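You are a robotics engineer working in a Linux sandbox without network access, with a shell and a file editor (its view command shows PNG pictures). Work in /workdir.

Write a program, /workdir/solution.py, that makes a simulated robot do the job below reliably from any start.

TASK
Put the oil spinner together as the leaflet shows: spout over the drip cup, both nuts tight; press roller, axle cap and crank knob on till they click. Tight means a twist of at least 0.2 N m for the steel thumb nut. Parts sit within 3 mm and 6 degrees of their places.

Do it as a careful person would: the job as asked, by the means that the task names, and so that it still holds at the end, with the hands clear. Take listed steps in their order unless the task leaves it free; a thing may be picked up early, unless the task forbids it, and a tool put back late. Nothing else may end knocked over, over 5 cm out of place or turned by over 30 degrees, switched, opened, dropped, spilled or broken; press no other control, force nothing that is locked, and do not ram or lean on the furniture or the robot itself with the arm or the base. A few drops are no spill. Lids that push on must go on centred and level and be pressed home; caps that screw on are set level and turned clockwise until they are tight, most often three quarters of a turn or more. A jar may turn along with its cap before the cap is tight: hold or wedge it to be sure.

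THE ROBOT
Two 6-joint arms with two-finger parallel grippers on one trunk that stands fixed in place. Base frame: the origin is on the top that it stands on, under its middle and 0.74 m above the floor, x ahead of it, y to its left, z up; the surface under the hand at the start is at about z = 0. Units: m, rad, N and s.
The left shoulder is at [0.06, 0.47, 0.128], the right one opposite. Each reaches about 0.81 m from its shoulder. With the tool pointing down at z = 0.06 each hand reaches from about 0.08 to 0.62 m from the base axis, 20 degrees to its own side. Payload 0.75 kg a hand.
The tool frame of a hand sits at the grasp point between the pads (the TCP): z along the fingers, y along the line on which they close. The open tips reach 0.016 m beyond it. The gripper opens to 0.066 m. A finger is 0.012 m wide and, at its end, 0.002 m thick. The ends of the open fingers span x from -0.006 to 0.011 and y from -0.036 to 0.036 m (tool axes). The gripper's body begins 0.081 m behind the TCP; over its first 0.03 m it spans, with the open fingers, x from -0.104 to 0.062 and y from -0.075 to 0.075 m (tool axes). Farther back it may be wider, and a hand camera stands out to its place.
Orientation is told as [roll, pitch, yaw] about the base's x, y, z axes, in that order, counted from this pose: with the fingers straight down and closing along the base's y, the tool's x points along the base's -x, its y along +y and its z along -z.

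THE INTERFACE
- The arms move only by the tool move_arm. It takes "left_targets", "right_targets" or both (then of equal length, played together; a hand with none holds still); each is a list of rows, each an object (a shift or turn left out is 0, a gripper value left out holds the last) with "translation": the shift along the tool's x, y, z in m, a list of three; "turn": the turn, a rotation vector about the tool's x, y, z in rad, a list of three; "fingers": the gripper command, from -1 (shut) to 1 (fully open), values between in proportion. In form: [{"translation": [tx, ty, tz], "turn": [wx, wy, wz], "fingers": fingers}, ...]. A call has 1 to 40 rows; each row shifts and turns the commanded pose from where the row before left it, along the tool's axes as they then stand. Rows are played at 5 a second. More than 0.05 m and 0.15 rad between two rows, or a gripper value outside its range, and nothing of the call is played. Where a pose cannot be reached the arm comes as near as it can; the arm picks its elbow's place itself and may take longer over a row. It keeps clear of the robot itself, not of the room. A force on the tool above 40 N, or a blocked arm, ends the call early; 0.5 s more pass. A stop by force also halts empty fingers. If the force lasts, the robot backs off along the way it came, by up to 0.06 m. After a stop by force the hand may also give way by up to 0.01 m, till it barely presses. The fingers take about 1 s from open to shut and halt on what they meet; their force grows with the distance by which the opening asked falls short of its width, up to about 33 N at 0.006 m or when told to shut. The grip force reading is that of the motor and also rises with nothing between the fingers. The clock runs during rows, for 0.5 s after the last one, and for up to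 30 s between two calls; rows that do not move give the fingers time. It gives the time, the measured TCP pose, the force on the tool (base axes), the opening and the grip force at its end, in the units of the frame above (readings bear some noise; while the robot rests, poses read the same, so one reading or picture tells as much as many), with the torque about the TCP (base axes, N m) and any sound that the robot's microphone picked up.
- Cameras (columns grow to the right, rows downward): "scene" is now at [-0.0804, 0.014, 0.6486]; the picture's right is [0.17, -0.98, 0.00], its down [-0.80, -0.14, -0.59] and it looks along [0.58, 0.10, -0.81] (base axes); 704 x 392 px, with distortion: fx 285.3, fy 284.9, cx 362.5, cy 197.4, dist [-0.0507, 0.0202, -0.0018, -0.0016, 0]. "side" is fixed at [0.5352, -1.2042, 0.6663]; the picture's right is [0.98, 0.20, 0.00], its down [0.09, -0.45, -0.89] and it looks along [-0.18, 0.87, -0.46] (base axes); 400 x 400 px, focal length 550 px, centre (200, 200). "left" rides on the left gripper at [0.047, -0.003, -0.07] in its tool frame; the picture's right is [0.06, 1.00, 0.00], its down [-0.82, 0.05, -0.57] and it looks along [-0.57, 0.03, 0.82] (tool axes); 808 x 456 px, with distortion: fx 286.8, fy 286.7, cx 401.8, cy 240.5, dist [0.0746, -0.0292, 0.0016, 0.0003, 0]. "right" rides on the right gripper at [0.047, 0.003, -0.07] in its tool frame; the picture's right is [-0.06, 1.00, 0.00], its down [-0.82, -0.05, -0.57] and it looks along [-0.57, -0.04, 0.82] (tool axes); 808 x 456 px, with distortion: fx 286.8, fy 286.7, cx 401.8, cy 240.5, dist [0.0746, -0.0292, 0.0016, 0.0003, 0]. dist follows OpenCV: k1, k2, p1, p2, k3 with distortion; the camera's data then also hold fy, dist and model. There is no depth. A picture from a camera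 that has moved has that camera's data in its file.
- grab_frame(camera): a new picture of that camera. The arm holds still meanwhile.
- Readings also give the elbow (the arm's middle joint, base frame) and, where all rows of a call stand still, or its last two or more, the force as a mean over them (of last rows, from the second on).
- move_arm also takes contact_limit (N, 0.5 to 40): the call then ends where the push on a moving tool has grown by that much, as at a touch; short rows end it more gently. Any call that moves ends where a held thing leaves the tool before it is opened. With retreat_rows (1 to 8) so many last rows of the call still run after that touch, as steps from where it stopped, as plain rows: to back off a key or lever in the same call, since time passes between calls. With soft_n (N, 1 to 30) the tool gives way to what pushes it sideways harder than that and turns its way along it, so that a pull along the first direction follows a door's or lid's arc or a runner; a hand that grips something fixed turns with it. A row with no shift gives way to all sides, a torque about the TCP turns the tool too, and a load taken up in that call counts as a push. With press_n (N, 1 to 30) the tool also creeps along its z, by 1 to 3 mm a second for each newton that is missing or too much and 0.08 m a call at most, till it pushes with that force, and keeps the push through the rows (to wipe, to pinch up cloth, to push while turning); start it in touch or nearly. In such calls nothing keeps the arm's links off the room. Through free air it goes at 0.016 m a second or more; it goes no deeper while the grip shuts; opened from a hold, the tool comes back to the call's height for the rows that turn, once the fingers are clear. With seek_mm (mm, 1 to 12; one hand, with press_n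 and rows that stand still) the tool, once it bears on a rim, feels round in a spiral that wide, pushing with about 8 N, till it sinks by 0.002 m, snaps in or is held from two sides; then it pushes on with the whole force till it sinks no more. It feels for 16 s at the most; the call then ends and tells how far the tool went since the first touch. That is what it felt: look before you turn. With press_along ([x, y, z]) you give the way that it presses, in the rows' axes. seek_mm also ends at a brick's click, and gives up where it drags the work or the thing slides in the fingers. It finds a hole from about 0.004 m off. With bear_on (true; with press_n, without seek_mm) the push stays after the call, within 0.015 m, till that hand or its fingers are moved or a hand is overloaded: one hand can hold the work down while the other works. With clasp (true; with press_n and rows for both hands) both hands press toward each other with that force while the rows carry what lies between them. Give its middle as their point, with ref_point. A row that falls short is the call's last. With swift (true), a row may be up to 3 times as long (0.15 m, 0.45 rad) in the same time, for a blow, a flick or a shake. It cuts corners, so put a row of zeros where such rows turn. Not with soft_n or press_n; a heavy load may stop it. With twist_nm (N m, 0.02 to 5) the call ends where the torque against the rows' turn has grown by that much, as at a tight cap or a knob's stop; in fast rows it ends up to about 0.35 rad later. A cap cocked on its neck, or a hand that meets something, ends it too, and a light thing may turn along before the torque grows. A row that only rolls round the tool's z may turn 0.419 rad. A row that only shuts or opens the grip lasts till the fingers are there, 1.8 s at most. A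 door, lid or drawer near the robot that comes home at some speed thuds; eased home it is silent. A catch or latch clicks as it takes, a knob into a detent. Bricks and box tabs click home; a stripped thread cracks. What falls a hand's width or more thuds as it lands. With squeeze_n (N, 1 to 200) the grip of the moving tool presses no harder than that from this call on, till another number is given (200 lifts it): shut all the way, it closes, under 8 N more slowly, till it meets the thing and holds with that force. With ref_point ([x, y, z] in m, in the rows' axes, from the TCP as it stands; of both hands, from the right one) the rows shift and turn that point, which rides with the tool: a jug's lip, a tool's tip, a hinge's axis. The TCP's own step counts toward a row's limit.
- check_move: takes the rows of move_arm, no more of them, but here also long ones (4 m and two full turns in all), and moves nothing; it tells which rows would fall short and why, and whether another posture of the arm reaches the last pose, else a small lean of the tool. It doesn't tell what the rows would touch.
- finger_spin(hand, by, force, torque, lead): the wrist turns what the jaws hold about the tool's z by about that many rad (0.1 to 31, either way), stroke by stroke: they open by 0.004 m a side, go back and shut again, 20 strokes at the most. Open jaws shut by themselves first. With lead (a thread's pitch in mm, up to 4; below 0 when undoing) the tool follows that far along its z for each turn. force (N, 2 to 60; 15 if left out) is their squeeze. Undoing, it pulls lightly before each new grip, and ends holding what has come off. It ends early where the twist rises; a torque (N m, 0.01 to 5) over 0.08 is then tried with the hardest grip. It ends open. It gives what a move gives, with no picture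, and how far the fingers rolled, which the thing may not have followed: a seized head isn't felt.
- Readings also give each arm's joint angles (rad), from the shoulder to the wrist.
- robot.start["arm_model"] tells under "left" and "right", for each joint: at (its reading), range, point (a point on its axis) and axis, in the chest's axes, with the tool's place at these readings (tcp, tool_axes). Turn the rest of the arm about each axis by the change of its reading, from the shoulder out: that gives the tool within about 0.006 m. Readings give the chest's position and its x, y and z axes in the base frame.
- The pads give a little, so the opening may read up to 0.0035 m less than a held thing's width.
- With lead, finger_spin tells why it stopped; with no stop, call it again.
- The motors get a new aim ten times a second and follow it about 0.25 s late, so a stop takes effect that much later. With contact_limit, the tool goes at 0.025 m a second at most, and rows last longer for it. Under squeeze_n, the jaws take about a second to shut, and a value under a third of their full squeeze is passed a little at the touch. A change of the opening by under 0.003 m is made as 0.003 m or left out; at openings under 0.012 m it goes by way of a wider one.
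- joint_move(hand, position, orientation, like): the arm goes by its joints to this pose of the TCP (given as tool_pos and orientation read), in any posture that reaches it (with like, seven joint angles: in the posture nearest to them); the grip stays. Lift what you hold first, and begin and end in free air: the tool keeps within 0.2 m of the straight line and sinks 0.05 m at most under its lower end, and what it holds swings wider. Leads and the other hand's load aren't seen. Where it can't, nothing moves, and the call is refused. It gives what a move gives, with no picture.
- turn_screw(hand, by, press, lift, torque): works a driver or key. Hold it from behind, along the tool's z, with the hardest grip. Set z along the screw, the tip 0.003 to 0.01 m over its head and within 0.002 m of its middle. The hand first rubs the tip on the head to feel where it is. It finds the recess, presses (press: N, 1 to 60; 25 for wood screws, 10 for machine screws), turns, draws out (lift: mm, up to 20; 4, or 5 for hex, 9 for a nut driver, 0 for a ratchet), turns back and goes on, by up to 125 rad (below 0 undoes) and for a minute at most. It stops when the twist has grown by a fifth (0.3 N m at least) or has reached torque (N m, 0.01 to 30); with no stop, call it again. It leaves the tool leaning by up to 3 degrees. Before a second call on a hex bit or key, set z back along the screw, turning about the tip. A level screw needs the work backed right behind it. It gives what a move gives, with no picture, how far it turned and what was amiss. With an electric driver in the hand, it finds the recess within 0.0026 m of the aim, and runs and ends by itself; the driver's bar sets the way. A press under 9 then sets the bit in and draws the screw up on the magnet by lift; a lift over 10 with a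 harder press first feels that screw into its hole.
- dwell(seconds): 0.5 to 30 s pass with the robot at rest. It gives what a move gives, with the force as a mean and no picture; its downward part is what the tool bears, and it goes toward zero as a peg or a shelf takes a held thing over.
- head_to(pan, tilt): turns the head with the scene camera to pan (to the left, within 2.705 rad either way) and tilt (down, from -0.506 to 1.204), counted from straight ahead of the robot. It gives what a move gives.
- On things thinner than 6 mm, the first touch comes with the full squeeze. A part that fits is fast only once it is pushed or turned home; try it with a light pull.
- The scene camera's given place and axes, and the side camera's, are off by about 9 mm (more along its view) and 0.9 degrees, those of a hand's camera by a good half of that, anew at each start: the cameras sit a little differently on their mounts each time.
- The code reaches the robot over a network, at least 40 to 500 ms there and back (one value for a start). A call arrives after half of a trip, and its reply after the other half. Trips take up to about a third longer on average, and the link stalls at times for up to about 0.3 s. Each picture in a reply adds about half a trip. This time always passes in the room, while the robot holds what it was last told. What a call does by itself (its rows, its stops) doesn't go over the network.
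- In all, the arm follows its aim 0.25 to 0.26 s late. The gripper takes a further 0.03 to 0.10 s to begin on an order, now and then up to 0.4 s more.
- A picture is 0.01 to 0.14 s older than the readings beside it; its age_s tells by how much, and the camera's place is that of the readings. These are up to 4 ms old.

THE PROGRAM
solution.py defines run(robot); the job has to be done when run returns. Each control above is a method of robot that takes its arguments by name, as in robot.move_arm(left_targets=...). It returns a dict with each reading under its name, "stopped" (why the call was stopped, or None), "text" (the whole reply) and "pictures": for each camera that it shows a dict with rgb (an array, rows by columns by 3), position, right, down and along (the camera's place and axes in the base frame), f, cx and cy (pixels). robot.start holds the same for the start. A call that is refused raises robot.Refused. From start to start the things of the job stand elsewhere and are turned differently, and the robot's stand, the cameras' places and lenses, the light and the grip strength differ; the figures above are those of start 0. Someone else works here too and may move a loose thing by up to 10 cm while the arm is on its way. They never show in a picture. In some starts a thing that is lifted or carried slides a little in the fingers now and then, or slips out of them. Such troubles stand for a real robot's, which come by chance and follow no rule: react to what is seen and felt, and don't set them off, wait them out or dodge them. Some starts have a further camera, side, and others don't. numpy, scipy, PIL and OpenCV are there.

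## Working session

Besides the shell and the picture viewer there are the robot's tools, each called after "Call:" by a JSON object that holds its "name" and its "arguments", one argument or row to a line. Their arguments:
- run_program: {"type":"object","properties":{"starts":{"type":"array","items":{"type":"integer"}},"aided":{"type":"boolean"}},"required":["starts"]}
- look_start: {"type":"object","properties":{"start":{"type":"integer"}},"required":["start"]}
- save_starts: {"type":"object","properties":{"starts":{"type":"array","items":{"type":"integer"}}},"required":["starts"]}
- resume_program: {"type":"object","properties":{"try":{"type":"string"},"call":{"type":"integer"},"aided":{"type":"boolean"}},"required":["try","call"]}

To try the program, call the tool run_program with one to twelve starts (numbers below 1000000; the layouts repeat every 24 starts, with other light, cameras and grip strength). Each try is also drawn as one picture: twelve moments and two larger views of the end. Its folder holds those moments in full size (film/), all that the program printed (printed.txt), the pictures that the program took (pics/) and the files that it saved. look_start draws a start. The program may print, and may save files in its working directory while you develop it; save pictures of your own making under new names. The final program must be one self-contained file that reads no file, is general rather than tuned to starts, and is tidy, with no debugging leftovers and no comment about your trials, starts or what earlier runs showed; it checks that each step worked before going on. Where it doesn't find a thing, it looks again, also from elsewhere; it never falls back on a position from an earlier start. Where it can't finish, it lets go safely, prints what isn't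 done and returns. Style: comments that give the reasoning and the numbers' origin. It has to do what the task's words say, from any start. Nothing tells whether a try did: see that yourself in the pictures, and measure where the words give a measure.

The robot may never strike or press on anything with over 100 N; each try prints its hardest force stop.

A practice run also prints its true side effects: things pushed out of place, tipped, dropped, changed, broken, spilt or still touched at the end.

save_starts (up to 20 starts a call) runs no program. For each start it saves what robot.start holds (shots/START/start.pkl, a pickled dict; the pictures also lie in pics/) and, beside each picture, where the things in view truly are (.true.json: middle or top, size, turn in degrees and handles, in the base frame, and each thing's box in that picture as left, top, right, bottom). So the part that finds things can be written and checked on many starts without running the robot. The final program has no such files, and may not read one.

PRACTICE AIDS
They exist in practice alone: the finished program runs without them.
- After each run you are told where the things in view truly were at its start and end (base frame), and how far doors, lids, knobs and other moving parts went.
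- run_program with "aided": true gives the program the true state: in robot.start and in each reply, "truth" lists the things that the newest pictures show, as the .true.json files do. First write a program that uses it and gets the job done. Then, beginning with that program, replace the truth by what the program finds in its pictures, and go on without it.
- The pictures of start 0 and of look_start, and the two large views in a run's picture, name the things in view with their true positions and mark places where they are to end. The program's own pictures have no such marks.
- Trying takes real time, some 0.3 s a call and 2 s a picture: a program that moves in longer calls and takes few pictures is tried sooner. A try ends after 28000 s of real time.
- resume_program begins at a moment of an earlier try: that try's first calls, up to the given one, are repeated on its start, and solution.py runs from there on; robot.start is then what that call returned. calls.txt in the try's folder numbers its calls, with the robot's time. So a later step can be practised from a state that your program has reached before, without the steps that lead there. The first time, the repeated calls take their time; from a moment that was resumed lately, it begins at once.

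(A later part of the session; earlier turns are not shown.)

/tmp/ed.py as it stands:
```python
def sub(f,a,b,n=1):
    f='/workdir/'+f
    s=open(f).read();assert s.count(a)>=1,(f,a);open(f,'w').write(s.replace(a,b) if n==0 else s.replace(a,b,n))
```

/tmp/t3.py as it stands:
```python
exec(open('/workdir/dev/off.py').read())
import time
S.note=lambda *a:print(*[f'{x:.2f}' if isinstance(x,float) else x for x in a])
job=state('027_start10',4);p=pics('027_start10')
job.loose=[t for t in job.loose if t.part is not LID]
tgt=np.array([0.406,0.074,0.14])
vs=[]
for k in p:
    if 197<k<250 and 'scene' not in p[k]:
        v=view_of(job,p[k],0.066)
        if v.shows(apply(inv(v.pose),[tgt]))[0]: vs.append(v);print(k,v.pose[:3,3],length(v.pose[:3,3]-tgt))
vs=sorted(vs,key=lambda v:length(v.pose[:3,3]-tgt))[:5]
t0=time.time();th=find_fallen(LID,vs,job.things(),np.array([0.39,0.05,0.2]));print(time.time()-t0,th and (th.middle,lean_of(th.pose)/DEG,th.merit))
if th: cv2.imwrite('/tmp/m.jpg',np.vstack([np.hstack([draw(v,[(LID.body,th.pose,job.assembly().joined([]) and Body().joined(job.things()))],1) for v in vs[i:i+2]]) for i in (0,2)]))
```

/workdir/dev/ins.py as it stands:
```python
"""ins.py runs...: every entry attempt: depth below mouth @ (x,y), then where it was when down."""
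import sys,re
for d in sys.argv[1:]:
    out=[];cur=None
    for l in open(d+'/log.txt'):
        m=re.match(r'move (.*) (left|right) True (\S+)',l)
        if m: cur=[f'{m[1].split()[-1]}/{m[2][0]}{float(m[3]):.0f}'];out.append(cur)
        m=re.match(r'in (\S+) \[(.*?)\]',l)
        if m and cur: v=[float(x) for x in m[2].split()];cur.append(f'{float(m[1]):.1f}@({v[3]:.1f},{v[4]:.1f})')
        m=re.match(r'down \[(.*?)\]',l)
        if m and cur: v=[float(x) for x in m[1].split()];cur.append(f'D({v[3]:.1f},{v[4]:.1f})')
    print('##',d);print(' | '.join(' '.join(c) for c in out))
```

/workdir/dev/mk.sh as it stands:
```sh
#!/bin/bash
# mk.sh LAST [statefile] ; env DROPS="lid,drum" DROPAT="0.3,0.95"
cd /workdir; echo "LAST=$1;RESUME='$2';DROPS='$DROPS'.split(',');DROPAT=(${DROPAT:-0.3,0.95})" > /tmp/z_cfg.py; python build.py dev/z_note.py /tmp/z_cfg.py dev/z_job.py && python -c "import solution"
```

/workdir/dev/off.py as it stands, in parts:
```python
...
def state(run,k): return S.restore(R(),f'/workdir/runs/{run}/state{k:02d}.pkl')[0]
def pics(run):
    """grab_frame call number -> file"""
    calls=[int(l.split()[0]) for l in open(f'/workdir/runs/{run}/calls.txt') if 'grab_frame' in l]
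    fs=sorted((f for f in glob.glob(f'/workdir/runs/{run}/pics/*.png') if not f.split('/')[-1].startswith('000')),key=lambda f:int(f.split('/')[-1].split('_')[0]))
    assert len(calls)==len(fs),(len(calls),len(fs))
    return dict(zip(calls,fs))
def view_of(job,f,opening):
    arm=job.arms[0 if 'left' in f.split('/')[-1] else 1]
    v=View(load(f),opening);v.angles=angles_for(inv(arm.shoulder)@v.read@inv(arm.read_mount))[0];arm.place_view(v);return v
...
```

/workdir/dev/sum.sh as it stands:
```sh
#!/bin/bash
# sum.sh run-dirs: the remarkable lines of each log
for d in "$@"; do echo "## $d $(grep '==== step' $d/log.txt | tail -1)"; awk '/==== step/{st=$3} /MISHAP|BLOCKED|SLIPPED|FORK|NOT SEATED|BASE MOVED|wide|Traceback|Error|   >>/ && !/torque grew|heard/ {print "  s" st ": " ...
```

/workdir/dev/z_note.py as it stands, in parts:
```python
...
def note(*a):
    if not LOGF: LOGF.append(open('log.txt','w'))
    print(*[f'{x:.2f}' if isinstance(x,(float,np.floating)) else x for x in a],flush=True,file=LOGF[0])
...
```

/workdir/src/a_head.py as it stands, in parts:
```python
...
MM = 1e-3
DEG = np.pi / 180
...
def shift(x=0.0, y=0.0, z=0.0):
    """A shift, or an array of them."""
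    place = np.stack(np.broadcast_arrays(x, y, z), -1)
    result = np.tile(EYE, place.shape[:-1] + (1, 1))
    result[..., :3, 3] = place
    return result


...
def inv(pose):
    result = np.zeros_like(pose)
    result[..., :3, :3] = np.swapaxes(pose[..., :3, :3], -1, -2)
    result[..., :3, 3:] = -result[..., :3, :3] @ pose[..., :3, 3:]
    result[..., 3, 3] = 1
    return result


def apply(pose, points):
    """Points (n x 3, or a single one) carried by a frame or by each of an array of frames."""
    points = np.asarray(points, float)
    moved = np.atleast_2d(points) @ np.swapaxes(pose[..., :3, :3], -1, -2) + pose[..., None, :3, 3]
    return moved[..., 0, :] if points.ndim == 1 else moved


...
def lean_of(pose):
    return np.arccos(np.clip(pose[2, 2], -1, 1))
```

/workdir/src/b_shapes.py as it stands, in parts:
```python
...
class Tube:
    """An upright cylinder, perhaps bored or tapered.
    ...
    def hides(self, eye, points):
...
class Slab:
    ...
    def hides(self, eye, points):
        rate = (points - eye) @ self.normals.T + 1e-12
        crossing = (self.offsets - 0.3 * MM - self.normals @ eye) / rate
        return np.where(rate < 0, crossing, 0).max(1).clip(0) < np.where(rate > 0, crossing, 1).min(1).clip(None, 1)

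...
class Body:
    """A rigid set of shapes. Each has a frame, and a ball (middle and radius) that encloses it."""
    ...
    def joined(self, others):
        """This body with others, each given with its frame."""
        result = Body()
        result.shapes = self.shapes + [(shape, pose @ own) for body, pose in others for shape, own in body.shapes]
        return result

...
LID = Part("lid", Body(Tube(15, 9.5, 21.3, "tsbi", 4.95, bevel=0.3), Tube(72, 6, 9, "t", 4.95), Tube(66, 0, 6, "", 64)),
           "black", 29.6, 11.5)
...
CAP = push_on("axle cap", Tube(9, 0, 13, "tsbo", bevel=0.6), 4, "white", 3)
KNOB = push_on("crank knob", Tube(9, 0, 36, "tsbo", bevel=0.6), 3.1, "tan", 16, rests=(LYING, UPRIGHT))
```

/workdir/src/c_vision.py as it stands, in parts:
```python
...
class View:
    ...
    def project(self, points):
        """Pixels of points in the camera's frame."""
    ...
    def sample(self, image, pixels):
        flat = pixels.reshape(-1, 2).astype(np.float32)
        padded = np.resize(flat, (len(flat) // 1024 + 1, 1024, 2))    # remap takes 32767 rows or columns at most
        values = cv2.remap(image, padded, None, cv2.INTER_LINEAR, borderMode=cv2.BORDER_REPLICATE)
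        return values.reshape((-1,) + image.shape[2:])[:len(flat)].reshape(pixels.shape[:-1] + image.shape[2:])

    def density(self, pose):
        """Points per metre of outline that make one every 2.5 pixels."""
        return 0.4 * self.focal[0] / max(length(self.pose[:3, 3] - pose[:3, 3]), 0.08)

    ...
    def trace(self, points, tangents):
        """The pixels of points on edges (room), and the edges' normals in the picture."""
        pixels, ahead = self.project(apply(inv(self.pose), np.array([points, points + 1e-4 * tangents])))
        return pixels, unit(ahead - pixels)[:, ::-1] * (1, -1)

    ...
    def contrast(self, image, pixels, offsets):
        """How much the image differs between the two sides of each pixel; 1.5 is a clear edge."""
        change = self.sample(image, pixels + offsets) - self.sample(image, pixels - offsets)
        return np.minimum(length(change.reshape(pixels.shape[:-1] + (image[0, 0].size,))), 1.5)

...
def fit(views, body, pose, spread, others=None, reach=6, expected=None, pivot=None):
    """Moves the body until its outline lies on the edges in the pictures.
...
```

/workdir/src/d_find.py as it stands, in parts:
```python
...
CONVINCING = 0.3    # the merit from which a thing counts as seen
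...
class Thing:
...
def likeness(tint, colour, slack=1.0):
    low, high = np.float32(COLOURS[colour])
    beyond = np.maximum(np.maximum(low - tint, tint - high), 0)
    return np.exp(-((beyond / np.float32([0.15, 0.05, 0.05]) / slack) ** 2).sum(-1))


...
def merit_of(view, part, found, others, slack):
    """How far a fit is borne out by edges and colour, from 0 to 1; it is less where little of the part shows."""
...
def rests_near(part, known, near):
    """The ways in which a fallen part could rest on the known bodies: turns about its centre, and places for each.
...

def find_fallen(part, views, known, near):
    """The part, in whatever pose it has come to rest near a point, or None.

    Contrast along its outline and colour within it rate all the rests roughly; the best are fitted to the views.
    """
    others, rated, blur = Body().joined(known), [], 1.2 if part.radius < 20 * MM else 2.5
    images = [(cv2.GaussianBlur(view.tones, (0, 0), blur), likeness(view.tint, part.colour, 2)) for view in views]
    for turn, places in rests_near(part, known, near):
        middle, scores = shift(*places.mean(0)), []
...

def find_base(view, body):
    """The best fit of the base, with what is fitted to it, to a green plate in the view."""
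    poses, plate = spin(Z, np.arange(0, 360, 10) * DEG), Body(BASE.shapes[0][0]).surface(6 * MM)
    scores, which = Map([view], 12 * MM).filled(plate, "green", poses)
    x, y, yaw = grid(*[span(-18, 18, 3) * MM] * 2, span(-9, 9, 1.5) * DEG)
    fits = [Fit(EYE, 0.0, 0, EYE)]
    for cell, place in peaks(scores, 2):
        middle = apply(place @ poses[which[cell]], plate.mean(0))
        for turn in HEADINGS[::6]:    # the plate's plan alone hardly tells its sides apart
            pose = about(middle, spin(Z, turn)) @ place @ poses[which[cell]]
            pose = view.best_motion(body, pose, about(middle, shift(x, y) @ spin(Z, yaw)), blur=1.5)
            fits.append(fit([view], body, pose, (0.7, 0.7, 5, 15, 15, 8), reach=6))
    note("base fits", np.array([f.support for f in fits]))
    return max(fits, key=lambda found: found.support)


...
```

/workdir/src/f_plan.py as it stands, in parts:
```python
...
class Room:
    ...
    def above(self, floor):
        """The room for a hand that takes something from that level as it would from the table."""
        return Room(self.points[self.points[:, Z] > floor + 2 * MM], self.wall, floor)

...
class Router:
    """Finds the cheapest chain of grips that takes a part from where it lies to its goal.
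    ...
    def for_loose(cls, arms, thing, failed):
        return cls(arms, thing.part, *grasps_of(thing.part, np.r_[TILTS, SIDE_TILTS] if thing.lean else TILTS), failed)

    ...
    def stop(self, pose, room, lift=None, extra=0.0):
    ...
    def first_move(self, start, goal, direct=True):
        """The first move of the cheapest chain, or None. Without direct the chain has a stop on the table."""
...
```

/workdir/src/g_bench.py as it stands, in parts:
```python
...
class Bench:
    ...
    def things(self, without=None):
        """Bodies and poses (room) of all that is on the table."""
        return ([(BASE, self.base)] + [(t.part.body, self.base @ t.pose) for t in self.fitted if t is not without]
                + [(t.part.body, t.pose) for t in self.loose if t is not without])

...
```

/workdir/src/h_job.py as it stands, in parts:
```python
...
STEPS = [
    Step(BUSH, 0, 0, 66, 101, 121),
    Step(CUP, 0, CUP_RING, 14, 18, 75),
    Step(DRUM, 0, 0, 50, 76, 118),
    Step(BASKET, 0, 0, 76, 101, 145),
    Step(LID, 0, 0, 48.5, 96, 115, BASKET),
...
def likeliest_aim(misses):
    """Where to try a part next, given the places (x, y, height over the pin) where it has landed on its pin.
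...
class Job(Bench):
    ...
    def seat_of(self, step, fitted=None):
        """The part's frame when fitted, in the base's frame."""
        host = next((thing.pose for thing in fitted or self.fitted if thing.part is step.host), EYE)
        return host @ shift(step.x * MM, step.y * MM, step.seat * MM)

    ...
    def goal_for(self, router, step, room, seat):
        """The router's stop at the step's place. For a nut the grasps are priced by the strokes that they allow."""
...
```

```bash
cd /workdir; cat > /tmp/e2.py <<'E'
import sys;sys.path.insert(0,'/tmp')
from ed import sub
s=open('/workdir/src/d_find.py').read()
a=s.index('def find_fallen(');b=s.index('def find_base(')
s=s[:a]+'''def rate_rests(part, views, rests):
    """The poses of the rests, sorted by the contrast along their outline and the colour within it."""
    blur, rated = 1.2 if part.radius < 20 * MM else 2.5, []
    images = [(cv2.GaussianBlur(view.tones, (0, 0), blur), likeness(view.tint, part.colour, 2)) for view in views]
    for turn, places in rests:
        typical, poses, scores = shift(*places.mean(0)) @ turn, shift(*places.T) @ turn, []
        for view, (tones, colour) in zip(views, images):
            eye, face = apply(inv(typical), view.pose[:3, 3]), part.face[::len(part.face) // 40 + 1]
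            points, tangents = (some[::len(some) // 40 + 1] for some in part.body.outline(eye, view.density(typical)))
            normals = view.trace(apply(typical, points), tangents @ turn[:3, :3].T)[1]
            outline, inside = (view.project(apply(inv(view.pose) @ poses, some))
                               for some in (points, face[~part.body.hides(eye, face)]))
            scores.append(view.contrast(tones, outline, 1.5 * blur * normals).mean(1) * view.sample(colour, inside).mean(1))
        scores = np.sort(scores, 0)[-3:].mean(0)    # it may be hidden in the other views
        rated += [(scores[k], poses[k]) for k in np.argsort(-scores)[:8]]
    return [pose for _, pose in sorted(rated, key=lambda rest: -rest[0])]


def find_fallen(part, views, known, near):
    """The part, in whatever pose it has come to rest near a point, or None."""
    others, tried, found = Body().joined(known), [], []

    def fitted(pose, spread, bonus=0.0):
        pose = fit(views, part.body, pose, spread, others, reach=9, pivot=shift(*apply(pose, part.centre))).pose
        merits = [merit_of(view, part, fit([view], part.body, pose, (0.3, 0.3, 0.3, 1, 1, 1), others, reach=3), others, 2)
                  for view in views]
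        note("      rest", np.mean(sorted(merits)[-3:]) + bonus, apply(pose, (0, 0, part.height / 2)) / MM, lean_of(pose) / DEG, bonus, np.array(merits))
        return Thing(part, pose, np.mean(sorted(merits)[-3:]) + bonus, part.mark is None)

    for pose in rate_rests(part, views, rests_near(part, known, near)):
        face = apply(pose, part.face)
        if len(tried) < 20 and all(tree.query(face)[0].max() > 3 * MM + part.radius / 12 for tree in tried):
            tried.append(cKDTree(face))
            found.append(fitted(pose, (8, 8, 8, 5, 5, 5)))
            if not Thing(part, pose).askew:    # the likelier rest, whose lean and height are known exactly
                found.append(fitted(pose, (0.01, 0.01, 8, 5, 5, 0.3), 0.08))
    best = max(found, key=lambda thing: thing.merit)
    return best if best.merit > CONVINCING + 0.1 else None


'''+s[b:]
open('/workdir/src/d_find.py','w').write(s)
E
python /tmp/e2.py; dev/mk.sh 14; sed -i 's/^if th: cv2.*/if th: cv2.imwrite("\/tmp\/m.jpg",np.hstack([draw(v,[(LID.body,th.pose,Body().joined(job.things()))],1) for v in vs]))/' /tmp/t3.py; python /tmp/t3.py | tail -32
```

```text
201 [0.31 0.12 0.29] 0.18239450104719862
206 [ 0.4  -0.13  0.27] 0.23727639292065306
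      rest 0.43 [403.28  72.68 145.05] 33.56 0.00 [0.61 0.25]
      rest 0.06 [405.5   77.61 137.2 ] 44.37 0.00 [0.12 0.  ]
      rest 0.09 [402.56  57.17 154.04] 32.78 0.00 [0.06 0.12]
      rest 0.10 [396.24  75.33 144.88] 33.29 0.00 [0.13 0.06]
      rest 0.09 [414.29  74.42 137.73] 45.38 0.00 [0.12 0.06]
      rest 0.01 [517.61  97.77  57.33] 47.42 0.00 [0.01 0.02]
      rest 0.03 [356.15 -50.21 130.73] 33.91 0.00 [0.07 0.  ]
      rest 0.00 [518.67  90.54  62.04] 57.70 0.00 [0.   0.01]
      rest 0.01 [479.68  69.55 156.41] 21.94 0.00 [0.   0.02]
      rest 0.11 [410.03  64.47 145.67] 32.14 0.00 [0.1  0.13]
      rest 0.08 [410.49  72.73 142.36] 43.98 0.00 [0.16 0.  ]
      rest 0.00 [295.71 -55.12  75.58] 56.94 0.00 [0. 0.]
      rest 0.01 [515.23  89.51  64.26] 43.76 0.00 [0.   0.03]
      rest 0.00 [510.59  79.06  62.53] 59.50 0.00 [0. 0.]
      rest 0.02 [516.65  87.29  70.48] 45.73 0.00 [0.   0.03]
      rest 0.00 [303.3  -72.65  83.85] 50.06 0.00 [0. 0.]
      rest 0.01 [485.53  63.45 160.55] 22.46 0.00 [0.   0.01]
      rest 0.02 [510.43  96.1   49.77] 48.14 0.00 [0.03 0.  ]
      rest 0.00 [313.94 -77.08  97.27] 56.72 0.00 [0. 0.]
      rest 0.00 [492.26 -32.91 155.32] 56.82 0.00 [0. 0.]
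4.786712884902954 (array([0.4 , 0.07, 0.15]), np.float64(33.55645713628388), np.float64(0.43079472167561783))/workdir/solution.py:802: RuntimeWarning: Mean of empty slice.
  scores.append(view.contrast(tones, outline, 1.5 * blur * normals).mean(1) * view.sample(colour, inside).mean(1))
numpy/_core/_methods.py:136: RuntimeWarning: invalid value encountered in divide
  ret = um.true_divide(
```

View /tmp/m.jpg

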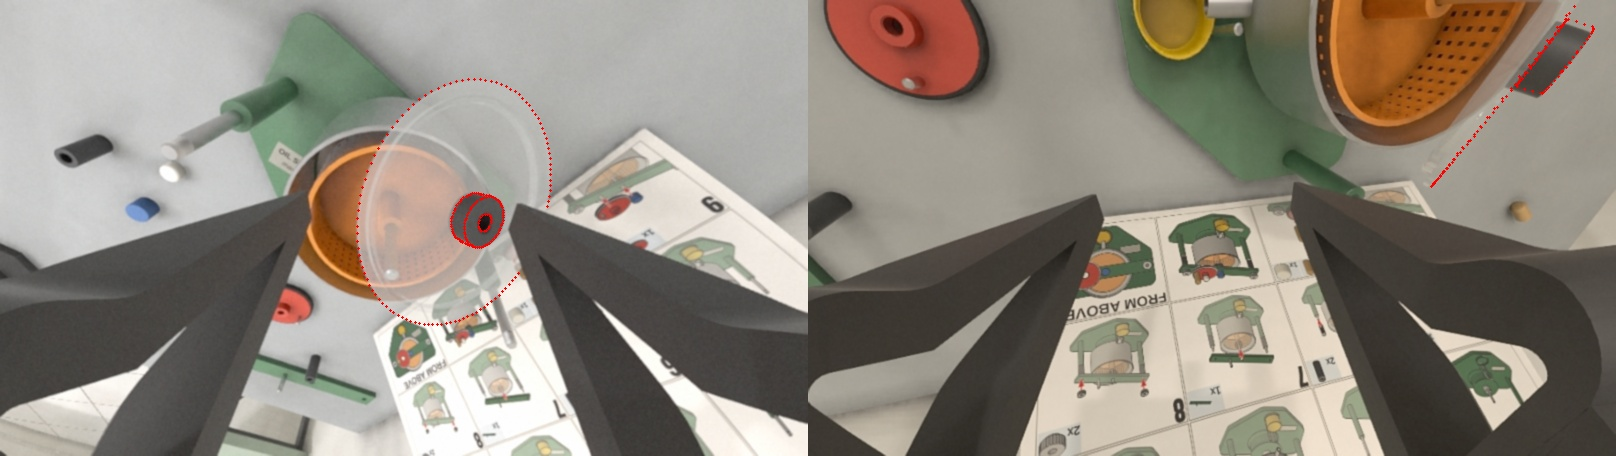

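```bash
cd /workdir; cat > /tmp/e2.py <<'E'
import sys;sys.path.insert(0,'/tmp')
from ed import sub
sub('src/d_find.py','''            scores.append(view.contrast(tones, outline, 1.5 * blur * normals).mean(1) * view.sample(colour, inside).mean(1))
''','''            coloured = view.sample(colour, inside).sum(1) / (inside.shape[1] + 1)
            scores.append(coloured * view.contrast(tones, outline, 1.5 * blur * normals).mean(1))
''')
E
python /tmp/e2.py; dev/mk.sh 14; cat > /tmp/t4.py <<'E'
exec(open('/workdir/dev/off.py').read())
import time
S.note=lambda *a:print(*[f'{x:.2f}' if isinstance(x,float) else x for x in a])
print(likeliest_aim(np.array([[0.2,0.3,-1.1]])*MM)/MM,likeliest_aim(np.array([[0.2,0.3,-1.1],[-.6,-.2,-2.1]])*MM)/MM,likeliest_aim(np.array([[0.2,0.3,-1.1],[-.6,-.2,-2.1],[2.6,-.8,-.4]])*MM)/MM)
m=np.array([[0,0,-1.7],[.4,.6,-2.5],[1.1,-.4,-1.4],[-2.5,-.5,-.6],[.1,1.8,-2.3],[-1,-1.9,-.5]])*MM
print([likeliest_aim(m[:k])/MM for k in range(1,7)])
job=state('027_start10',4);job.loose=[t for t in job.loose if t.part is not LID]
p=pics('027_start10');vs=[view_of(job,p[k],0.066) for k in (201,206)]
S.note=lambda *a:0
th=find_fallen(LID,vs,job.things(),np.array([0.39,0.05,0.2]));job.loose.append(th)
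S.note=lambda *a:print(*[f'{x:.2f}' if isinstance(x,float) else x for x in a])
def plan(job,th,step):
    room,router=job.room(th),Router.for_loose(job.arms,th,[]);seat=job.base@job.seat_of(step)
    t0=time.time();mv=router.first_move(router.stop(th.pose,room.above(th.bottom)),job.goal_for(router,step,room,seat),direct=not th.askew);print(time.time()-t0,mv and (mv.arm.side,mv.final,mv.target[:3,3],(th.pose@mv.grasp)[2,:3]))
plan(job,th,STEPS[4])
job=state('027_start0',13);th=job.loose[0];plan(job,th,STEPS[13]);th.pose=th.pose@KNOB.turns[1];plan(job,th,STEPS[13])
print(len(CAP.body.outline(np.array([.1,0,.1]),1000)[0]),len(Body(Tube(9,0,13,bevel=.6)).outline(np.array([.1,0,.1]),1000)[0]),len(CAP.body.outline(np.array([0,0,9.]),1000)[0]))
E
python /tmp/t4.py
```

```text
[-0.75 -1.  ] [-0.5 -1.5] [-0.75 -1.5 ]
[array([-0.5, -1. ]), array([-0.25,  1.75]), array([0.  , 1.75]), array([0.25, 1.75]), array([1.5, 1.5]), array([1.5, 1.5])]
chain lid 13.87 [('left', np.int64(7)), ('left', np.int64(7))]
0.4258859157562256 ('left', np.False_, array([0.27, 0.27, 0.  ]), array([ 0.2 , -0.05, -0.98]))
chain crank knob 7.10 [('left', np.int64(11))]
0.0941925048828125 ('left', True, array([ 0.37, -0.05,  0.17]), array([ 0.57, -0.  , -0.82]))
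chain crank knob 18.84 [('left', np.int64(16)), ('right', np.int64(11))]
1.7397456169128418 ('left', np.False_, array([ 0.26, -0.16,  0.01]), array([-0.64,  0.  , -0.77]))
76 101 104
```

Call:
{"name": "run_program", "arguments": {
  "starts": [1,2,3,4],
  "aided": true
}}

```text
start 1: the program ran to its end; ended at 1232 s after 578 calls; force stops 0; side effects: none; picture: runs/028_start1/film.png
truly, at the start (base frame, m): spinner base middle [0.252, 0.002, 0.084], turned -90.0 degrees; drip cup middle [0.229, -0.208, 0.014], turned -106.0 degrees; bearing bush middle [0.371, -0.383, 0.005], turned -14.0 degrees; spinner drum middle [0.463, 0.35, 0.04], turned -4.0 degrees; spinner basket middle [0.226, 0.238, 0.048], turned -126.0 degrees; spinner lid middle [0.503, 0.535, 0.011], turned -86.0 degrees; spacer sleeve middle [0.459, -0.217, 0.02], turned -21.0 degrees; spacer sleeve middle [0.488, -0.142, 0.02], turned 66.0 degrees; bridge bar middle [0.577, -0.386, 0.021], turned 79.0 degrees; hand wheel middle [0.092, -0.325, 0.013], turned 11.0 degrees; steel thumb nut middle [0.486, 0.07, 0.007], turned -150.0 degrees; steel thumb nut middle [0.296, -0.304, 0.007], turned 39.0 degrees; drive roller middle [0.421, 0.003, 0.009], turned 85.0 degrees; axle cap middle [0.435, -0.168, 0.007], turned 104.0 degrees; crank knob middle [0.265, 0.404, 0.009], turned -11.0 degrees; oil spinner leaflet middle [0.634, -0.01, 0.133], turned -90.0 degrees
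truly, at the end (base frame, m): spinner base middle [0.258, 0.013, 0.084], turned -89.0 degrees; drip cup middle [0.192, 0.012, 0.028], turned -178.0 degrees; spinner drum middle [0.287, 0.013, 0.09], turned -88.0 degrees; spinner basket middle [0.3, 0.014, 0.124], turned -123.0 degrees; spinner lid middle [0.3, 0.014, 0.135], turned 170.0 degrees; spacer sleeve middle [0.301, -0.098, 0.128], turned -16.0 degrees; spacer sleeve middle [0.298, 0.125, 0.128], turned 142.0 degrees; bridge bar middle [0.299, 0.014, 0.168], turned -89.0 degrees; hand wheel middle [0.092, -0.325, 0.013], turned 11.0 degrees; steel thumb nut middle [0.298, 0.126, 0.165], turned -55.0 degrees; steel thumb nut middle [0.301, -0.098, 0.165], turned -151.0 degrees; drive roller middle [0.421, 0.003, 0.009], turned 85.0 degrees; axle cap middle [0.435, -0.168, 0.007], turned 104.0 degrees; crank knob middle [0.265, 0.404, 0.009], turned -11.0 degrees; oil spinner leaflet middle [0.634, -0.01, 0.133], turned -90.0 degrees
Trouble: the drip cup is no longer where it was.
Trouble: the bridge bar does not go all the way down.
Trouble: the thumb nut does not sit in its place.
Trouble: stopped in row 6 (left hand): the held thing left the tool; the commanded pose is now the measured one.
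Trouble: stopped in row 4 (left hand): the held thing left the tool; the commanded pose is now the measured one.
Trouble: the thumb nut is no longer where it was.
Trouble: the thumb nut does not sit in its place.
 ~~~~~~~~~~~^^^^^^^^^^^^^^^^^^^^^^^^^^^^^^
  File "solution.py", line 1329, in stop
    return Stop(pose, lift, room, prices + extra, np.zeros(len(self.arms), bool))
                                  ~~~~~~~^~~~~~~
ValueError: operands could not be broadcast together with shapes (2,24,28) (2,1,12)

start 2: the program ran to its end; ended at 1279 s after 797 calls; force stops 0; side effects: none; picture: runs/028_start2/film.png
truly, at the start (base frame, m): spinner base middle [0.334, 0.05, 0.084], turned -90.0 degrees; drip cup middle [0.222, -0.143, 0.014], turned 13.0 degrees; bearing bush middle [0.167, -0.337, 0.005], turned -142.0 degrees; spinner drum middle [0.58, 0.324, 0.04], turned -78.0 degrees; spinner basket middle [0.227, 0.275, 0.048], turned -85.0 degrees; spinner lid middle [0.567, 0.536, 0.011], turned 166.0 degrees; spacer sleeve middle [0.268, -0.355, 0.02], turned 138.0 degrees; spacer sleeve middle [0.165, -0.283, 0.02], turned -143.0 degrees; bridge bar middle [0.435, -0.312, 0.021], turned 163.0 degrees; hand wheel middle [0.423, -0.185, 0.013], turned 56.0 degrees; steel thumb nut middle [0.153, 0.048, 0.007], turned 18.0 degrees; steel thumb nut middle [0.05, -0.224, 0.007], turned 106.0 degrees; drive roller middle [0.485, -0.083, 0.009], turned 132.0 degrees; axle cap middle [0.213, -0.342, 0.007], turned -75.0 degrees; crank knob middle [0.375, 0.242, 0.009], turned -68.0 degrees; oil spinner leaflet middle [0.634, -0.01, 0.133], turned -90.0 degrees
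truly, at the end (base frame, m): spinner base middle [0.335, 0.049, 0.084], turned -91.0 degrees; drip cup middle [0.269, 0.049, 0.028], turned -32.0 degrees; spinner drum middle [0.364, 0.048, 0.09], turned -91.0 degrees; spinner basket middle [0.377, 0.049, 0.124], turned -85.0 degrees; spinner lid middle [0.377, 0.049, 0.135], turned 135.0 degrees; spacer sleeve middle [0.375, -0.064, 0.128], turned 152.0 degrees; spacer sleeve middle [0.377, 0.16, 0.128], turned -83.0 degrees; bridge bar middle [0.376, 0.049, 0.168], turned -91.0 degrees; hand wheel middle [0.374, -0.003, 0.17], turned -90.0 degrees; steel thumb nut middle [0.377, 0.16, 0.165], turned -175.0 degrees; steel thumb nut middle [0.375, -0.064, 0.165], turned -159.0 degrees; drive roller middle [0.377, 0.049, 0.168], turned 115.0 degrees; axle cap middle [0.375, -0.003, 0.187], turned -122.0 degrees; crank knob middle [0.374, -0.032, 0.187], turned -105.0 degrees
Trouble: the bearing bush does not go onto its pin.
Trouble: the drip cup does not sit in its place.
Trouble: the bridge bar does not go all the way down.
Trouble: the bridge bar is no longer where it was.
Trouble: the bridge bar does not sit in its place.

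start 3: the program ran to its end; ended at 1152 s after 586 calls; force stops 0; side effects: none; picture: runs/028_start3/film.png
truly, at the start (base frame, m): spinner base middle [0.334, -0.05, 0.084], turned -90.0 degrees; drip cup middle [0.4, -0.361, 0.014], turned 58.0 degrees; bearing bush middle [0.232, -0.476, 0.005], turned 75.0 degrees; spinner drum middle [0.585, 0.339, 0.04], turned 172.0 degrees; spinner basket middle [0.132, 0.058, 0.048], turned 1.0 degrees; spinner lid middle [0.375, 0.394, 0.011], turned -72.0 degrees; spacer sleeve middle [0.167, -0.37, 0.02], turned 31.0 degrees; spacer sleeve middle [0.215, -0.384, 0.02], turned -42.0 degrees; bridge bar middle [0.497, -0.328, 0.021], turned -87.0 degrees; hand wheel middle [0.416, -0.517, 0.013], turned -177.0 degrees; steel thumb nut middle [0.196, -0.067, 0.007], turned -84.0 degrees; steel thumb nut middle [0.287, -0.231, 0.007], turned -107.0 degrees; drive roller middle [0.485, -0.142, 0.009], turned -17.0 degrees; axle cap middle [0.333, -0.321, 0.007], turned -32.0 degrees; crank knob middle [0.143, 0.34, 0.009], turned -76.0 degrees; oil spinner leaflet middle [0.634, -0.11, 0.133], turned -90.0 degrees
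truly, at the end (base frame, m): spinner base middle [0.335, -0.049, 0.084], turned -91.0 degrees; drip cup middle [0.268, -0.048, 0.028], turned 29.0 degrees; bearing bush middle [0.376, -0.049, 0.071], turned -165.0 degrees; spinner drum middle [0.364, -0.05, 0.09], turned -90.0 degrees; spinner basket middle [0.376, -0.05, 0.124], turned -24.0 degrees; spinner lid middle [0.377, -0.049, 0.135], turned -104.0 degrees; spacer sleeve middle [0.375, -0.162, 0.128], turned 16.0 degrees; spacer sleeve middle [0.378, 0.062, 0.128], turned -101.0 degrees; bridge bar middle [0.376, -0.049, 0.168], turned -91.0 degrees; hand wheel middle [0.375, -0.1, 0.17], turned -88.0 degrees; steel thumb nut middle [0.378, 0.063, 0.165], turned 164.0 degrees; steel thumb nut middle [0.375, -0.161, 0.165], turned 78.0 degrees; drive roller middle [0.376, -0.05, 0.168], turned -17.0 degrees; axle cap middle [0.375, -0.101, 0.187], turned 14.0 degrees; crank knob middle [0.376, -0.129, 0.187], turned 99.0 degrees
Trouble: no free way for the left hand.

start 4: the program ran to its end; ended at 1583 s after 783 calls; force stops 0; side effects: none; picture: runs/028_start4/film.png
truly, at the start (base frame, m): spinner base middle [0.234, 0.05, 0.084], turned -90.0 degrees; drip cup middle [0.004, -0.334, 0.014], turned 91.0 degrees; bearing bush middle [0.435, -0.305, 0.005], turned -13.0 degrees; spinner drum middle [0.403, 0.319, 0.04], turned -160.0 degrees; spinner basket middle [0.197, 0.288, 0.048], turned -79.0 degrees; spinner lid middle [0.396, 0.514, 0.011], turned -1.0 degrees; spacer sleeve middle [0.2, -0.347, 0.02], turned 156.0 degrees; spacer sleeve middle [0.036, -0.136, 0.02], turned 101.0 degrees; bridge bar middle [0.365, -0.228, 0.021], turned -98.0 degrees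; hand wheel middle [0.238, -0.19, 0.013], turned -25.0 degrees; steel thumb nut middle [0.277, -0.282, 0.007], turned -49.0 degrees; steel thumb nut middle [0.169, -0.297, 0.007], turned -102.0 degrees; drive roller middle [0.271, -0.333, 0.009], turned 64.0 degrees; axle cap middle [0.062, -0.293, 0.007], turned -26.0 degrees; crank knob middle [0.381, 0.125, 0.009], turned -152.0 degrees; oil spinner leaflet middle [0.534, -0.01, 0.133], turned -90.0 degrees
truly, at the end (base frame, m): spinner base middle [0.235, 0.049, 0.084], turned -90.0 degrees; drip cup middle [0.169, 0.049, 0.028], turned 164.0 degrees; bearing bush middle [0.276, 0.049, 0.071], turned 48.0 degrees; spinner drum middle [0.262, 0.049, 0.09], turned -90.0 degrees; spinner basket middle [0.275, 0.049, 0.124], turned -79.0 degrees; spinner lid middle [0.275, 0.049, 0.135], turned -90.0 degrees; spacer sleeve middle [0.275, -0.063, 0.128], turned -161.0 degrees; spacer sleeve middle [0.276, 0.16, 0.128], turned -168.0 degrees; bridge bar middle [0.275, 0.048, 0.168], turned -90.0 degrees; hand wheel middle [0.274, -0.004, 0.17], turned -92.0 degrees; steel thumb nut middle [0.276, 0.161, 0.165], turned 94.0 degrees; steel thumb nut middle [0.275, -0.063, 0.165], turned 32.0 degrees; drive roller middle [0.275, 0.049, 0.168], turned -56.0 degrees; axle cap middle [0.275, -0.003, 0.187], turned -40.0 degrees; crank knob middle [0.274, -0.033, 0.187], turned -61.0 degrees
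Trouble: cannot tell which way the crank knob faces.
Trouble: the bridge bar does not go all the way down.
Trouble: the bridge bar does not go all the way down.
Trouble: the crank knob does not go onto its pin.
Trouble: the crank knob is no longer where it was.
```

```bash
cd /workdir; dev/sum.sh runs/028_start* | cut -c1-140; python dev/ins.py runs/028_start*
```

```text
## runs/028_start1 ==== step 8 call 284 time 524.20 cpu 62.30
  s1: MISHAP the drip cup is no longer where it was
  s2: SLIPPED
  s3: BLOCKED
  s3: SLIPPED
  s4:    wide 0.52 0.52 [-0.2  -0.53  0.06 -0.07 -0.01  0.18]
  s4:    wide 0.54 0.52 [-0.29 -0.56  0.08 -0.07 -0.01  0.2 ]
  s6: SLIPPED
  s6: BLOCKED
  s7: MISHAP the bridge bar does not go all the way down
  s7: SLIPPED
  s8:    wide 0.65 0.65 [-0.16  0.18  0.05  0.54  0.03  3.55]
  s8: SLIPPED
  s8: BASE MOVED 3.50
  s8: NOT SEATED
  s8: MISHAP the thumb nut does not sit in its place
  s8:    >> 397 move_arm stopped in row 6 (left hand): the held thing left the tool
  s8: MISHAP stopped in row 6 (left hand): the held thing left the tool; the commanded pose is now the measured one
  s8:    >> 422 move_arm stopped in row 4 (left hand): the held thing left the tool
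  s8: MISHAP stopped in row 4 (left hand): the held thing left the tool; the commanded pose is now the measured one
  s8: MISHAP the thumb nut is no longer where it was
  s8: BLOCKED
  s8:    wide base 0.13 0.21
  s8:    wide base 0.06 0.24
  s8: NOT SEATED
  s8: MISHAP the thumb nut does not sit in its place
  s8: Traceback (most recent call last):
  s8: ValueError: operands could not be broadcast together with shapes (2,24,28) (2,1,12) 
## runs/028_start2 ==== step 14 call 794 time 1273.60 cpu 135.15
  s0: SLIPPED
  s0: BLOCKED
  s0:    wide 0.18 0.34 [ 1.6  12.26 -0.95 -4.73  0.26 -3.16]
  s0: BLOCKED
  s0:    wide 0.25 0.33 [ 1.13 14.26 -0.7  -3.83  0.46 -3.82]
  s0: BLOCKED
  s0:    wide 0.21 0.32 [ 0.46 15.04 -0.28 -4.28  0.08 -2.9 ]
  s0: SLIPPED
  s0: BLOCKED
  s0: BLOCKED
  s0: BLOCKED
  s0: BLOCKED
  s0: SLIPPED
  s0: BLOCKED
  s0: BLOCKED
  s0: BLOCKED
  s0: MISHAP the bearing bush does not go onto its pin
  s0:    wide 0.17 0.25 [ 0.29  9.22 -0.16  3.21 -0.09 -2.  ]
  s0: SLIPPED
  s1: NOT SEATED
  s1: MISHAP the drip cup does not sit in its place
  s2: SLIPPED
  s7: MISHAP the bridge bar does not go all the way down
  s7: SLIPPED
  s7: MISHAP the bridge bar is no longer where it was
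  s7: NOT SEATED
  s7: MISHAP the bridge bar does not sit in its place
  s9: BASE MOVED 3.58
  s13: BLOCKED
## runs/028_start3 ==== step 14 call 583 time 1144.90 cpu 79.56
  s0:    wide 0.71 0.60 [-0.53  5.23 -0.    0.24  0.05 -0.75]
  s2: MISHAP no free way for the left hand
  s2:    wide 0.38 0.88 [-0.7  -2.52  1.87  0.56  0.06  7.13]
  s2: SLIPPED
  s2:    wide 0.33 0.76 [ 1.9  -0.05 -0.98  0.01 -0.01  0.44]
  s2: SLIPPED
  s2:    wide 0.61 0.78 [-0.74 -0.87  0.02  0.54 -0.2   1.2 ]
  s6: BLOCKED
  s6: BLOCKED
  s9:    wide 0.69 0.69 [-0.03 -0.53 -0.   -0.06 -0.02  0.07]
  s9: BASE MOVED 2.11
  s13:    wide 0.65 0.66 [-0.2   0.65  0.27 -0.12 -0.01  0.24]
  s13:    wide 0.64 0.65 [ 0.02  1.22 -0.   -0.12  0.07  0.02]
  s13: BLOCKED
  s13:    wide 0.50 0.49 [ 0.51  8.93 -0.76 -2.69 -0.04  3.75]
## runs/028_start4 ==== step 14 call 780 time 1575.10 cpu 101.37
  s: MISHAP cannot tell which way the crank knob faces
  s0:    wide 0.60 0.64 [-0.04  4.35 -0.02  0.49  0.09 -1.75]
  s1:    wide base 0.44 0.44
  s2:    wide 0.41 0.81 [ 1.1  -1.62 -1.25 -0.59 -0.17  4.26]
  s2: SLIPPED
  s6:    wide 0.59 0.58 [ 0.1  -0.03 -0.    0.03  0.01  0.03]
  s7: MISHAP the bridge bar does not go all the way down
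  s7: SLIPPED
  s7:    wide 0.30 0.92 [-0.43 -3.82  0.31  0.72 -0.05  2.23]
  s7: SLIPPED
  s7: MISHAP the bridge bar does not go all the way down
  s7: SLIPPED
  s7:    wide 0.39 0.92 [-0.03  4.89  0.12  0.87 -0.02  3.46]
  s7: SLIPPED
  s7: SLIPPED
  s10: BLOCKED
  s10: BLOCKED
  s10: BLOCKED
  s10: BLOCKED
  s10: BLOCKED
  s10: BLOCKED
  s10: BLOCKED
  s13:    wide 0.66 0.37 [-0.06 18.39  0.33 -4.05 -0.17  3.46]
  s13: BLOCKED
  s13:    wide 0.70 0.43 [-0.   18.37  0.1  -3.51 -0.09  2.64]
  s13: BLOCKED
  s13:    wide 0.65 0.29 [-0.24 19.32  0.59 -4.46 -0.2   1.99]
  s13: BLOCKED
  s13: BLOCKED
  s13: BLOCKED
  s13: SLIPPED
  s13: BLOCKED
  s13: SLIPPED
  s13: BLOCKED
  s13: SLIPPED
  s13: BLOCKED
  s13: BLOCKED
  s13:    wide 0.39 0.45 [-0.4  12.11  0.36 -0.97 -0.3  -0.  ]
  s13: SLIPPED
  s13: BLOCKED
  s13: MISHAP the crank knob does not go onto its pin
  s13: MISHAP the crank knob is no longer where it was
  s13: SLIPPED
  s13: BLOCKED
  s13:    wide 0.50 0.54 [ 0.66  8.53 -0.65 -0.26  0.47 -2.35]
  s13: SLIPPED
## runs/028_start1
bush/r0 -9.2@(0.1,-0.1) D(0.4,0.1) | cup/r-0 | cup/r0 -3.7@(0.5,-0.7) | drum/l-0 -9.1@(1.0,0.0) D(0.3,-0.1) | basket/l15 -3.4@(0.4,-0.8) -8.7@(-0.1,1.9) D(-0.8,1.4) | lid/l15 -8.8@(0.0,-0.1) D(-0.0,0.1) | sleeve/r37 -11.3@(-0.5,0.4) D(-0.7,-0.2) | sleeve/r0 -4.0@(0.6,0.9) -9.1@(0.5,0.8) D(0.7,0.6) | bar/r8 -8.9@(-0.1,0.9) D(-0.4,0.8) | bar/r15 -11.6@(0.2,0.5) D(-0.3,0.7) | nut/l-0 -0.0@(-0.4,0.6) | nut/r-0 | nut/r0 0.1@(-0.3,-0.1) -2.7@(1.1,0.7)
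## runs/028_start2
bush/r22 -3.1@(-3.2,1.9) -4.8@(-2.7,1.0) -4.7@(-3.0,1.3) -5.2@(-2.7,2.5) -0.5@(-2.5,2.7) 2.3@(-1.6,2.0) -4.7@(-2.5,2.5) 2.5@(-2.8,2.3) 4.5@(-1.8,0.3) 4.4@(-0.3,-0.2) | bush/l8 -8.6@(0.3,0.0) D(0.3,-0.0) | cup/r8 -3.9@(0.0,1.3) | cup/l-0 -1.4@(-0.0,0.4) | drum/l-0 -8.9@(0.3,-0.4) D(0.1,1.1) | basket/l15 -9.1@(0.2,-0.3) D(0.9,-0.3) | lid/l15 -9.5@(1.1,-0.3) D(0.6,-0.5) | sleeve/l-0 -9.0@(0.5,-0.2) D(0.2,-0.4) | sleeve/r8 -9.7@(0.9,0.2) D(-0.2,0.4) | bar/r30 -10.1@(-0.1,0.6) D(-1.7,0.9) | bar/r37 | bar/r37 -8.8@(-0.2,0.1) D(-0.8,0.5) | bar/l8 -9.1@(-0.4,0.5) D(-0.9,-0.2) | nut/l0 -2.8@(-0.2,-1.1) | nut/r0 -0.6@(0.8,-1.8) | wheel/r22 -11.3@(-1.4,-1.2) D(-1.7,-1.3) | roller/r30 -10.8@(0.3,-1.0) D(0.9,0.7) | cap/r22 -7.0@(-1.4,-0.1) | knob/r-35 0.6@(-2.9,-3.1) -8.4@(-0.6,-1.9) D(-1.0,-1.0)
## runs/028_start3
bush/r0 -7.5@(0.6,-0.1) D(0.6,-0.1) | cup/r-0 -4.1@(-0.6,0.2) | drum/l30 | drum/l22 -9.9@(-0.3,-0.9) D(-1.0,1.3) | basket/r15 -7.7@(0.4,-0.1) D(0.1,2.4) | lid/l30 -11.6@(0.2,0.5) D(0.6,0.1) | sleeve/r37 -9.8@(-1.1,-0.7) D(-0.1,-0.1) | sleeve/r0 -2.1@(-0.2,0.2) 0.2@(0.2,-1.6) -9.2@(0.9,1.0) D(0.3,0.3) | bar/r22 -8.2@(0.7,0.7) D(-0.4,-0.3) | nut/l0 -3.4@(-0.7,0.6) | nut/r0 -3.0@(0.4,-0.8) | wheel/r8 -11.2@(0.3,-1.3) D(0.1,-1.3) | roller/r30 -8.3@(-0.5,-0.6) D(0.2,-1.1) | cap/r8 -7.0@(-0.4,0.5) | knob/l-35 -2.1@(-1.0,-2.0) -13.6@(-0.3,-0.5) D(-0.3,-0.4)
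## runs/028_start4
bush/r15 -7.0@(0.6,0.6) D(0.5,0.7) | cup/r-10 -2.8@(0.6,1.1) | drum/l0 -10.1@(-2.9,-0.4) D(0.3,-0.9) | basket/l0 -8.4@(-0.9,1.0) D(-0.4,-0.6) | lid/l0 -8.6@(-0.6,0.7) D(-1.0,-1.1) | sleeve/l37 -10.8@(0.2,0.5) D(-1.0,0.5) | sleeve/r-0 -10.4@(-0.5,0.1) D(0.2,0.3) | bar/r15 -8.3@(0.2,0.6) D(-0.2,0.3) | bar/r30 -9.7@(-0.7,-0.0) D(-1.0,0.6) | bar/r15 -9.5@(0.6,0.6) D(0.8,-1.2) | nut/l0 -3.2@(0.1,-0.0) | nut/r-0 -1.0@(-0.4,-0.6) | wheel/r15 -5.1@(1.3,-0.5) -2.6@(1.1,-0.1) -3.6@(0.9,-0.8) -2.3@(0.7,-0.6) -2.3@(0.8,-0.1) -4.2@(2.2,-0.8) -4.4@(1.7,-1.3) -5.9@(1.4,-0.8) D(1.8,-1.3) | roller/r-20 -8.6@(1.0,1.2) D(0.9,0.1) | cap/r8 -7.5@(-0.1,-0.6) | knob/l-35 0.9@(0.2,-0.5) 0.8@(-0.6,3.3) 1.0@(-0.3,1.1) 0.9@(-0.8,0.1) 0.6@(6.0,1.5) 0.9@(5.1,0.4) 1.4@(2.0,-3.6) 1.9@(-0.4,-1.9) 1.0@(5.3,1.4) 1.0@(4.9,1.5) | knob/r-35 -0.1@(3.9,3.2) -7.9@(0.5,1.0) D(1.1,1.0)
```

```bash
cd /workdir; cat > dev/st.sh <<'E'
#!/bin/bash
# st.sh run step : the log of one step, shortened
awk -v s="$2" '/==== step/{p=($3==s)} p' runs/$1/log.txt | grep -v "^ *\[v0" | sed 's/ B \[[^]]*\] [-0-9.]* / /; s/  */ /g; s/\[ /[/g' | cut -c1-${3:-150}
E
chmod +x dev/st.sh; for s in 1 2 4; do echo "### $s"; dev/st.sh 028_start$s 7 | grep -v "^base\|^measure\|^chain\|^spot" | head -24; done
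```

```text
### 1
==== step 7 call 238 time 441.60 cpu 58.42
move bridge bar right True 8.00
gripped bridge bar 35.60 32.50
 T [388. 283. 21.] tilt 0 yaw 169.00 [0.0, 0.041] inhand err [1.26 0.77 0.83]
grip bridge bar 0.91 235 [-0. 0.12 -0.09 -0.45 0.02 0.22] free 0.92 [-0.07 -0.05 0.02 -0.12 0.02 0.2 ]
 T [-1. 1. 211.] tilt 0 yaw 0.00 [0.19, 0.232] inhand err [0.24 1.23 -0.24]
slip? bridge bar 0.91 0.27 [0.05 0.1 0.01 -0.05 -0. 0.14] 35.60 votes 235 0 0 0
 off [-0.16 -0.36 -0.06 0.29 1.44 42.71]
 T [-1. 1. 211.] tilt 0 yaw 0.00 [0.19, 0.232] inhand err [0.24 1.23 -0.24]
 T [-1. 0. 194.] tilt 1 yaw 0.00 [0.173, 0.216] inhand err [0.42 1.04 -0.69]
slip? bridge bar 0.90 0.27 [0.01 0.1 0.02 -0.06 -0.01 0.15] 35.60 votes 235 0 0 0
 off [-0.23 -0.47 -0.02 0.16 0.2 26.06]
settled 0.52 2.20
in -8.90 [-0.07 0.04 -0.01 -0.14 0.92 15.1 ] [11.4, 21.5, 3.9]
down [0.16 0.55 -0.06 -0.39 0.85 6.9 ] [10.7, 17.2, 4.9]
MISHAP the bridge bar does not go all the way down
 T [392. 93. 97.] tilt 1 yaw -60.00 [0.074, 0.12] inhand err [1.03 0.05 0.82]
slip? bridge bar 0.87 2.25 [0. -1.23 0.04 -0.07 -0.01 0.21] 35.60 votes 235 55 4 47
SLIPPED
orient bridge bar [0.32] -0.79
move bridge bar right True 15.00
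gripped bridge bar 35.60 33.40
 T [390. 93. 21.] tilt 0 yaw -60.00 [0.0, 0.041] inhand err [1.83 0.26 0.96]
grip bridge bar 0.91 167 [-0.03 0.02 -0.47 0.12 0.06 0.02] free 0.92 [-0.1 -0. 0.02 0. -0. -0. ]
### 2
==== step 7 call 348 time 535.80 cpu 67.01
move bridge bar right True 30.00
gripped bridge bar 35.60 32.90
 T [362. 61. 21.] tilt 0 yaw 253.00 [0.0, 0.041] inhand err [-0.3 -0.69 0.51]
grip bridge bar 0.80 214 [-0.18 0.08 -0.36 0.83 -0.04 -0.22] free 0.84 [-0.17 0.03 0.1 0.12 0.04 -0.2 ]
 T [0. 5. 206.] tilt 1 yaw 0.00 [0.185, 0.228] inhand err [0.64 -0.42 -0.56]
slip? bridge bar 0.88 0.35 [0.04 -0.08 -0.09 0.21 0. 0. ] 35.60 votes 214 0 0 0
 off [0.13 -0.5 -0.57 0.55 4.29 37.66]
 T [0. 5. 206.] tilt 1 yaw 0.00 [0.185, 0.228] inhand err [0.64 -0.42 -0.56]
 T [2. 3. 193.] tilt 1 yaw 0.00 [0.171, 0.214] inhand err [0.59 -0.88 0.07]
slip? bridge bar 0.88 0.35 [0.05 -0.07 -0.07 0.19 -0.01 0.03] 35.60 votes 214 0 0 0
 off [0.28 -0.53 -0.24 1.7 1.84 24.1 ]
settled 0.45 3.11
in -10.08 [-0.05 0.05 -0.21 -0.15 0.55 13.92] [17.1, 19.7, 2.8]
down [0.22 1.3 -0.47 -1.71 0.93 10.92] [8.6, 9.2, 18.0]
MISHAP the bridge bar does not go all the way down
 T [373. 70. 95.] tilt 1 yaw -89.00 [0.071, 0.118] inhand err [-0.32 -0.48 -0.31]
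slip? bridge bar 0.84 2.21 [-0.24 1.09 -0.31 0.28 -0.02 -0.05] 35.50 votes 214 75 10 63
SLIPPED
orient bridge bar [0.65] -0.73
move bridge bar right True 37.00
MISHAP the bridge bar is no longer where it was
dumped hunt 400
 TRUE bridge bar [389. -305. 21.] tilt 0 [0.0, 0.041]
### 4
==== step 7 call 247 time 535.40 cpu 74.68
move bridge bar right True 15.00
gripped bridge bar 35.70 25.90
 T [278. 90. 21.] tilt 0 yaw -8.00 [0.0, 0.041] inhand err [0.72 0.1 0.61]
grip bridge bar 0.91 245 [-0.01 -0.11 0.04 -0.18 0.06 0.03] free 0.92 [0.02 -0.03 -0.01 -0.04 -0.01 0.08]
 T [-1. 1. 212.] tilt 0 yaw 0.00 [0.191, 0.233] inhand err [0.33 0.31 -0.23]
slip? bridge bar 0.86 0.26 [-0.13 -0.12 0.02 -0.13 -0.02 0.28] 35.70 votes 245 0 0 0
 off [0.2 0.25 -0.07 -0.83 1.46 43.52]
 T [-1. 1. 212.] tilt 0 yaw 0.00 [0.19, 0.233] inhand err [0.33 0.31 -0.23]
 T [0. 0. 190.] tilt 1 yaw 0.00 [0.168, 0.212] inhand err [0.2 0.31 -0.01]
slip? bridge bar 0.87 0.31 [-0.11 -0.17 0.02 -0.17 -0.03 0.31] 35.70 votes 245 0 0 0
 off [-0.26 -0.72 0.1 0.8 0.59 21.53]
settled 0.21 3.24
in -8.27 [0.14 -0.15 -0.06 0.24 0.57 15.73] [8.8, 20.2, 1.9]
down [0.43 0.94 0.06 -0.25 0.33 10.84] [8.6, 19.7, 7.2]
MISHAP the bridge bar does not go all the way down
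 T [441. 142. 94.] tilt 3 yaw -61.00 [0.067, 0.122] inhand err [2.09 0.64 -3.22]
slip? bridge bar 0.92 7.16 [-0.16 3.28 0.27 0.28 -0.02 1.52] 35.70 votes 245 179 5 143
SLIPPED
orient bridge bar [0.29] -0.79
move bridge bar right True 30.00
gripped bridge bar 35.70 25.70
 T [439. 140. 21.] tilt 0 yaw -60.00 [0.0, 0.041] inhand err [1.23 0.65 0.88]
grip bridge bar 0.95 178 [0.03 -0.1 0.13 -0.12 0.02 -0.14] free 0.96 [0.16 -0. -0.08 0. 0.01 -0. ]
```

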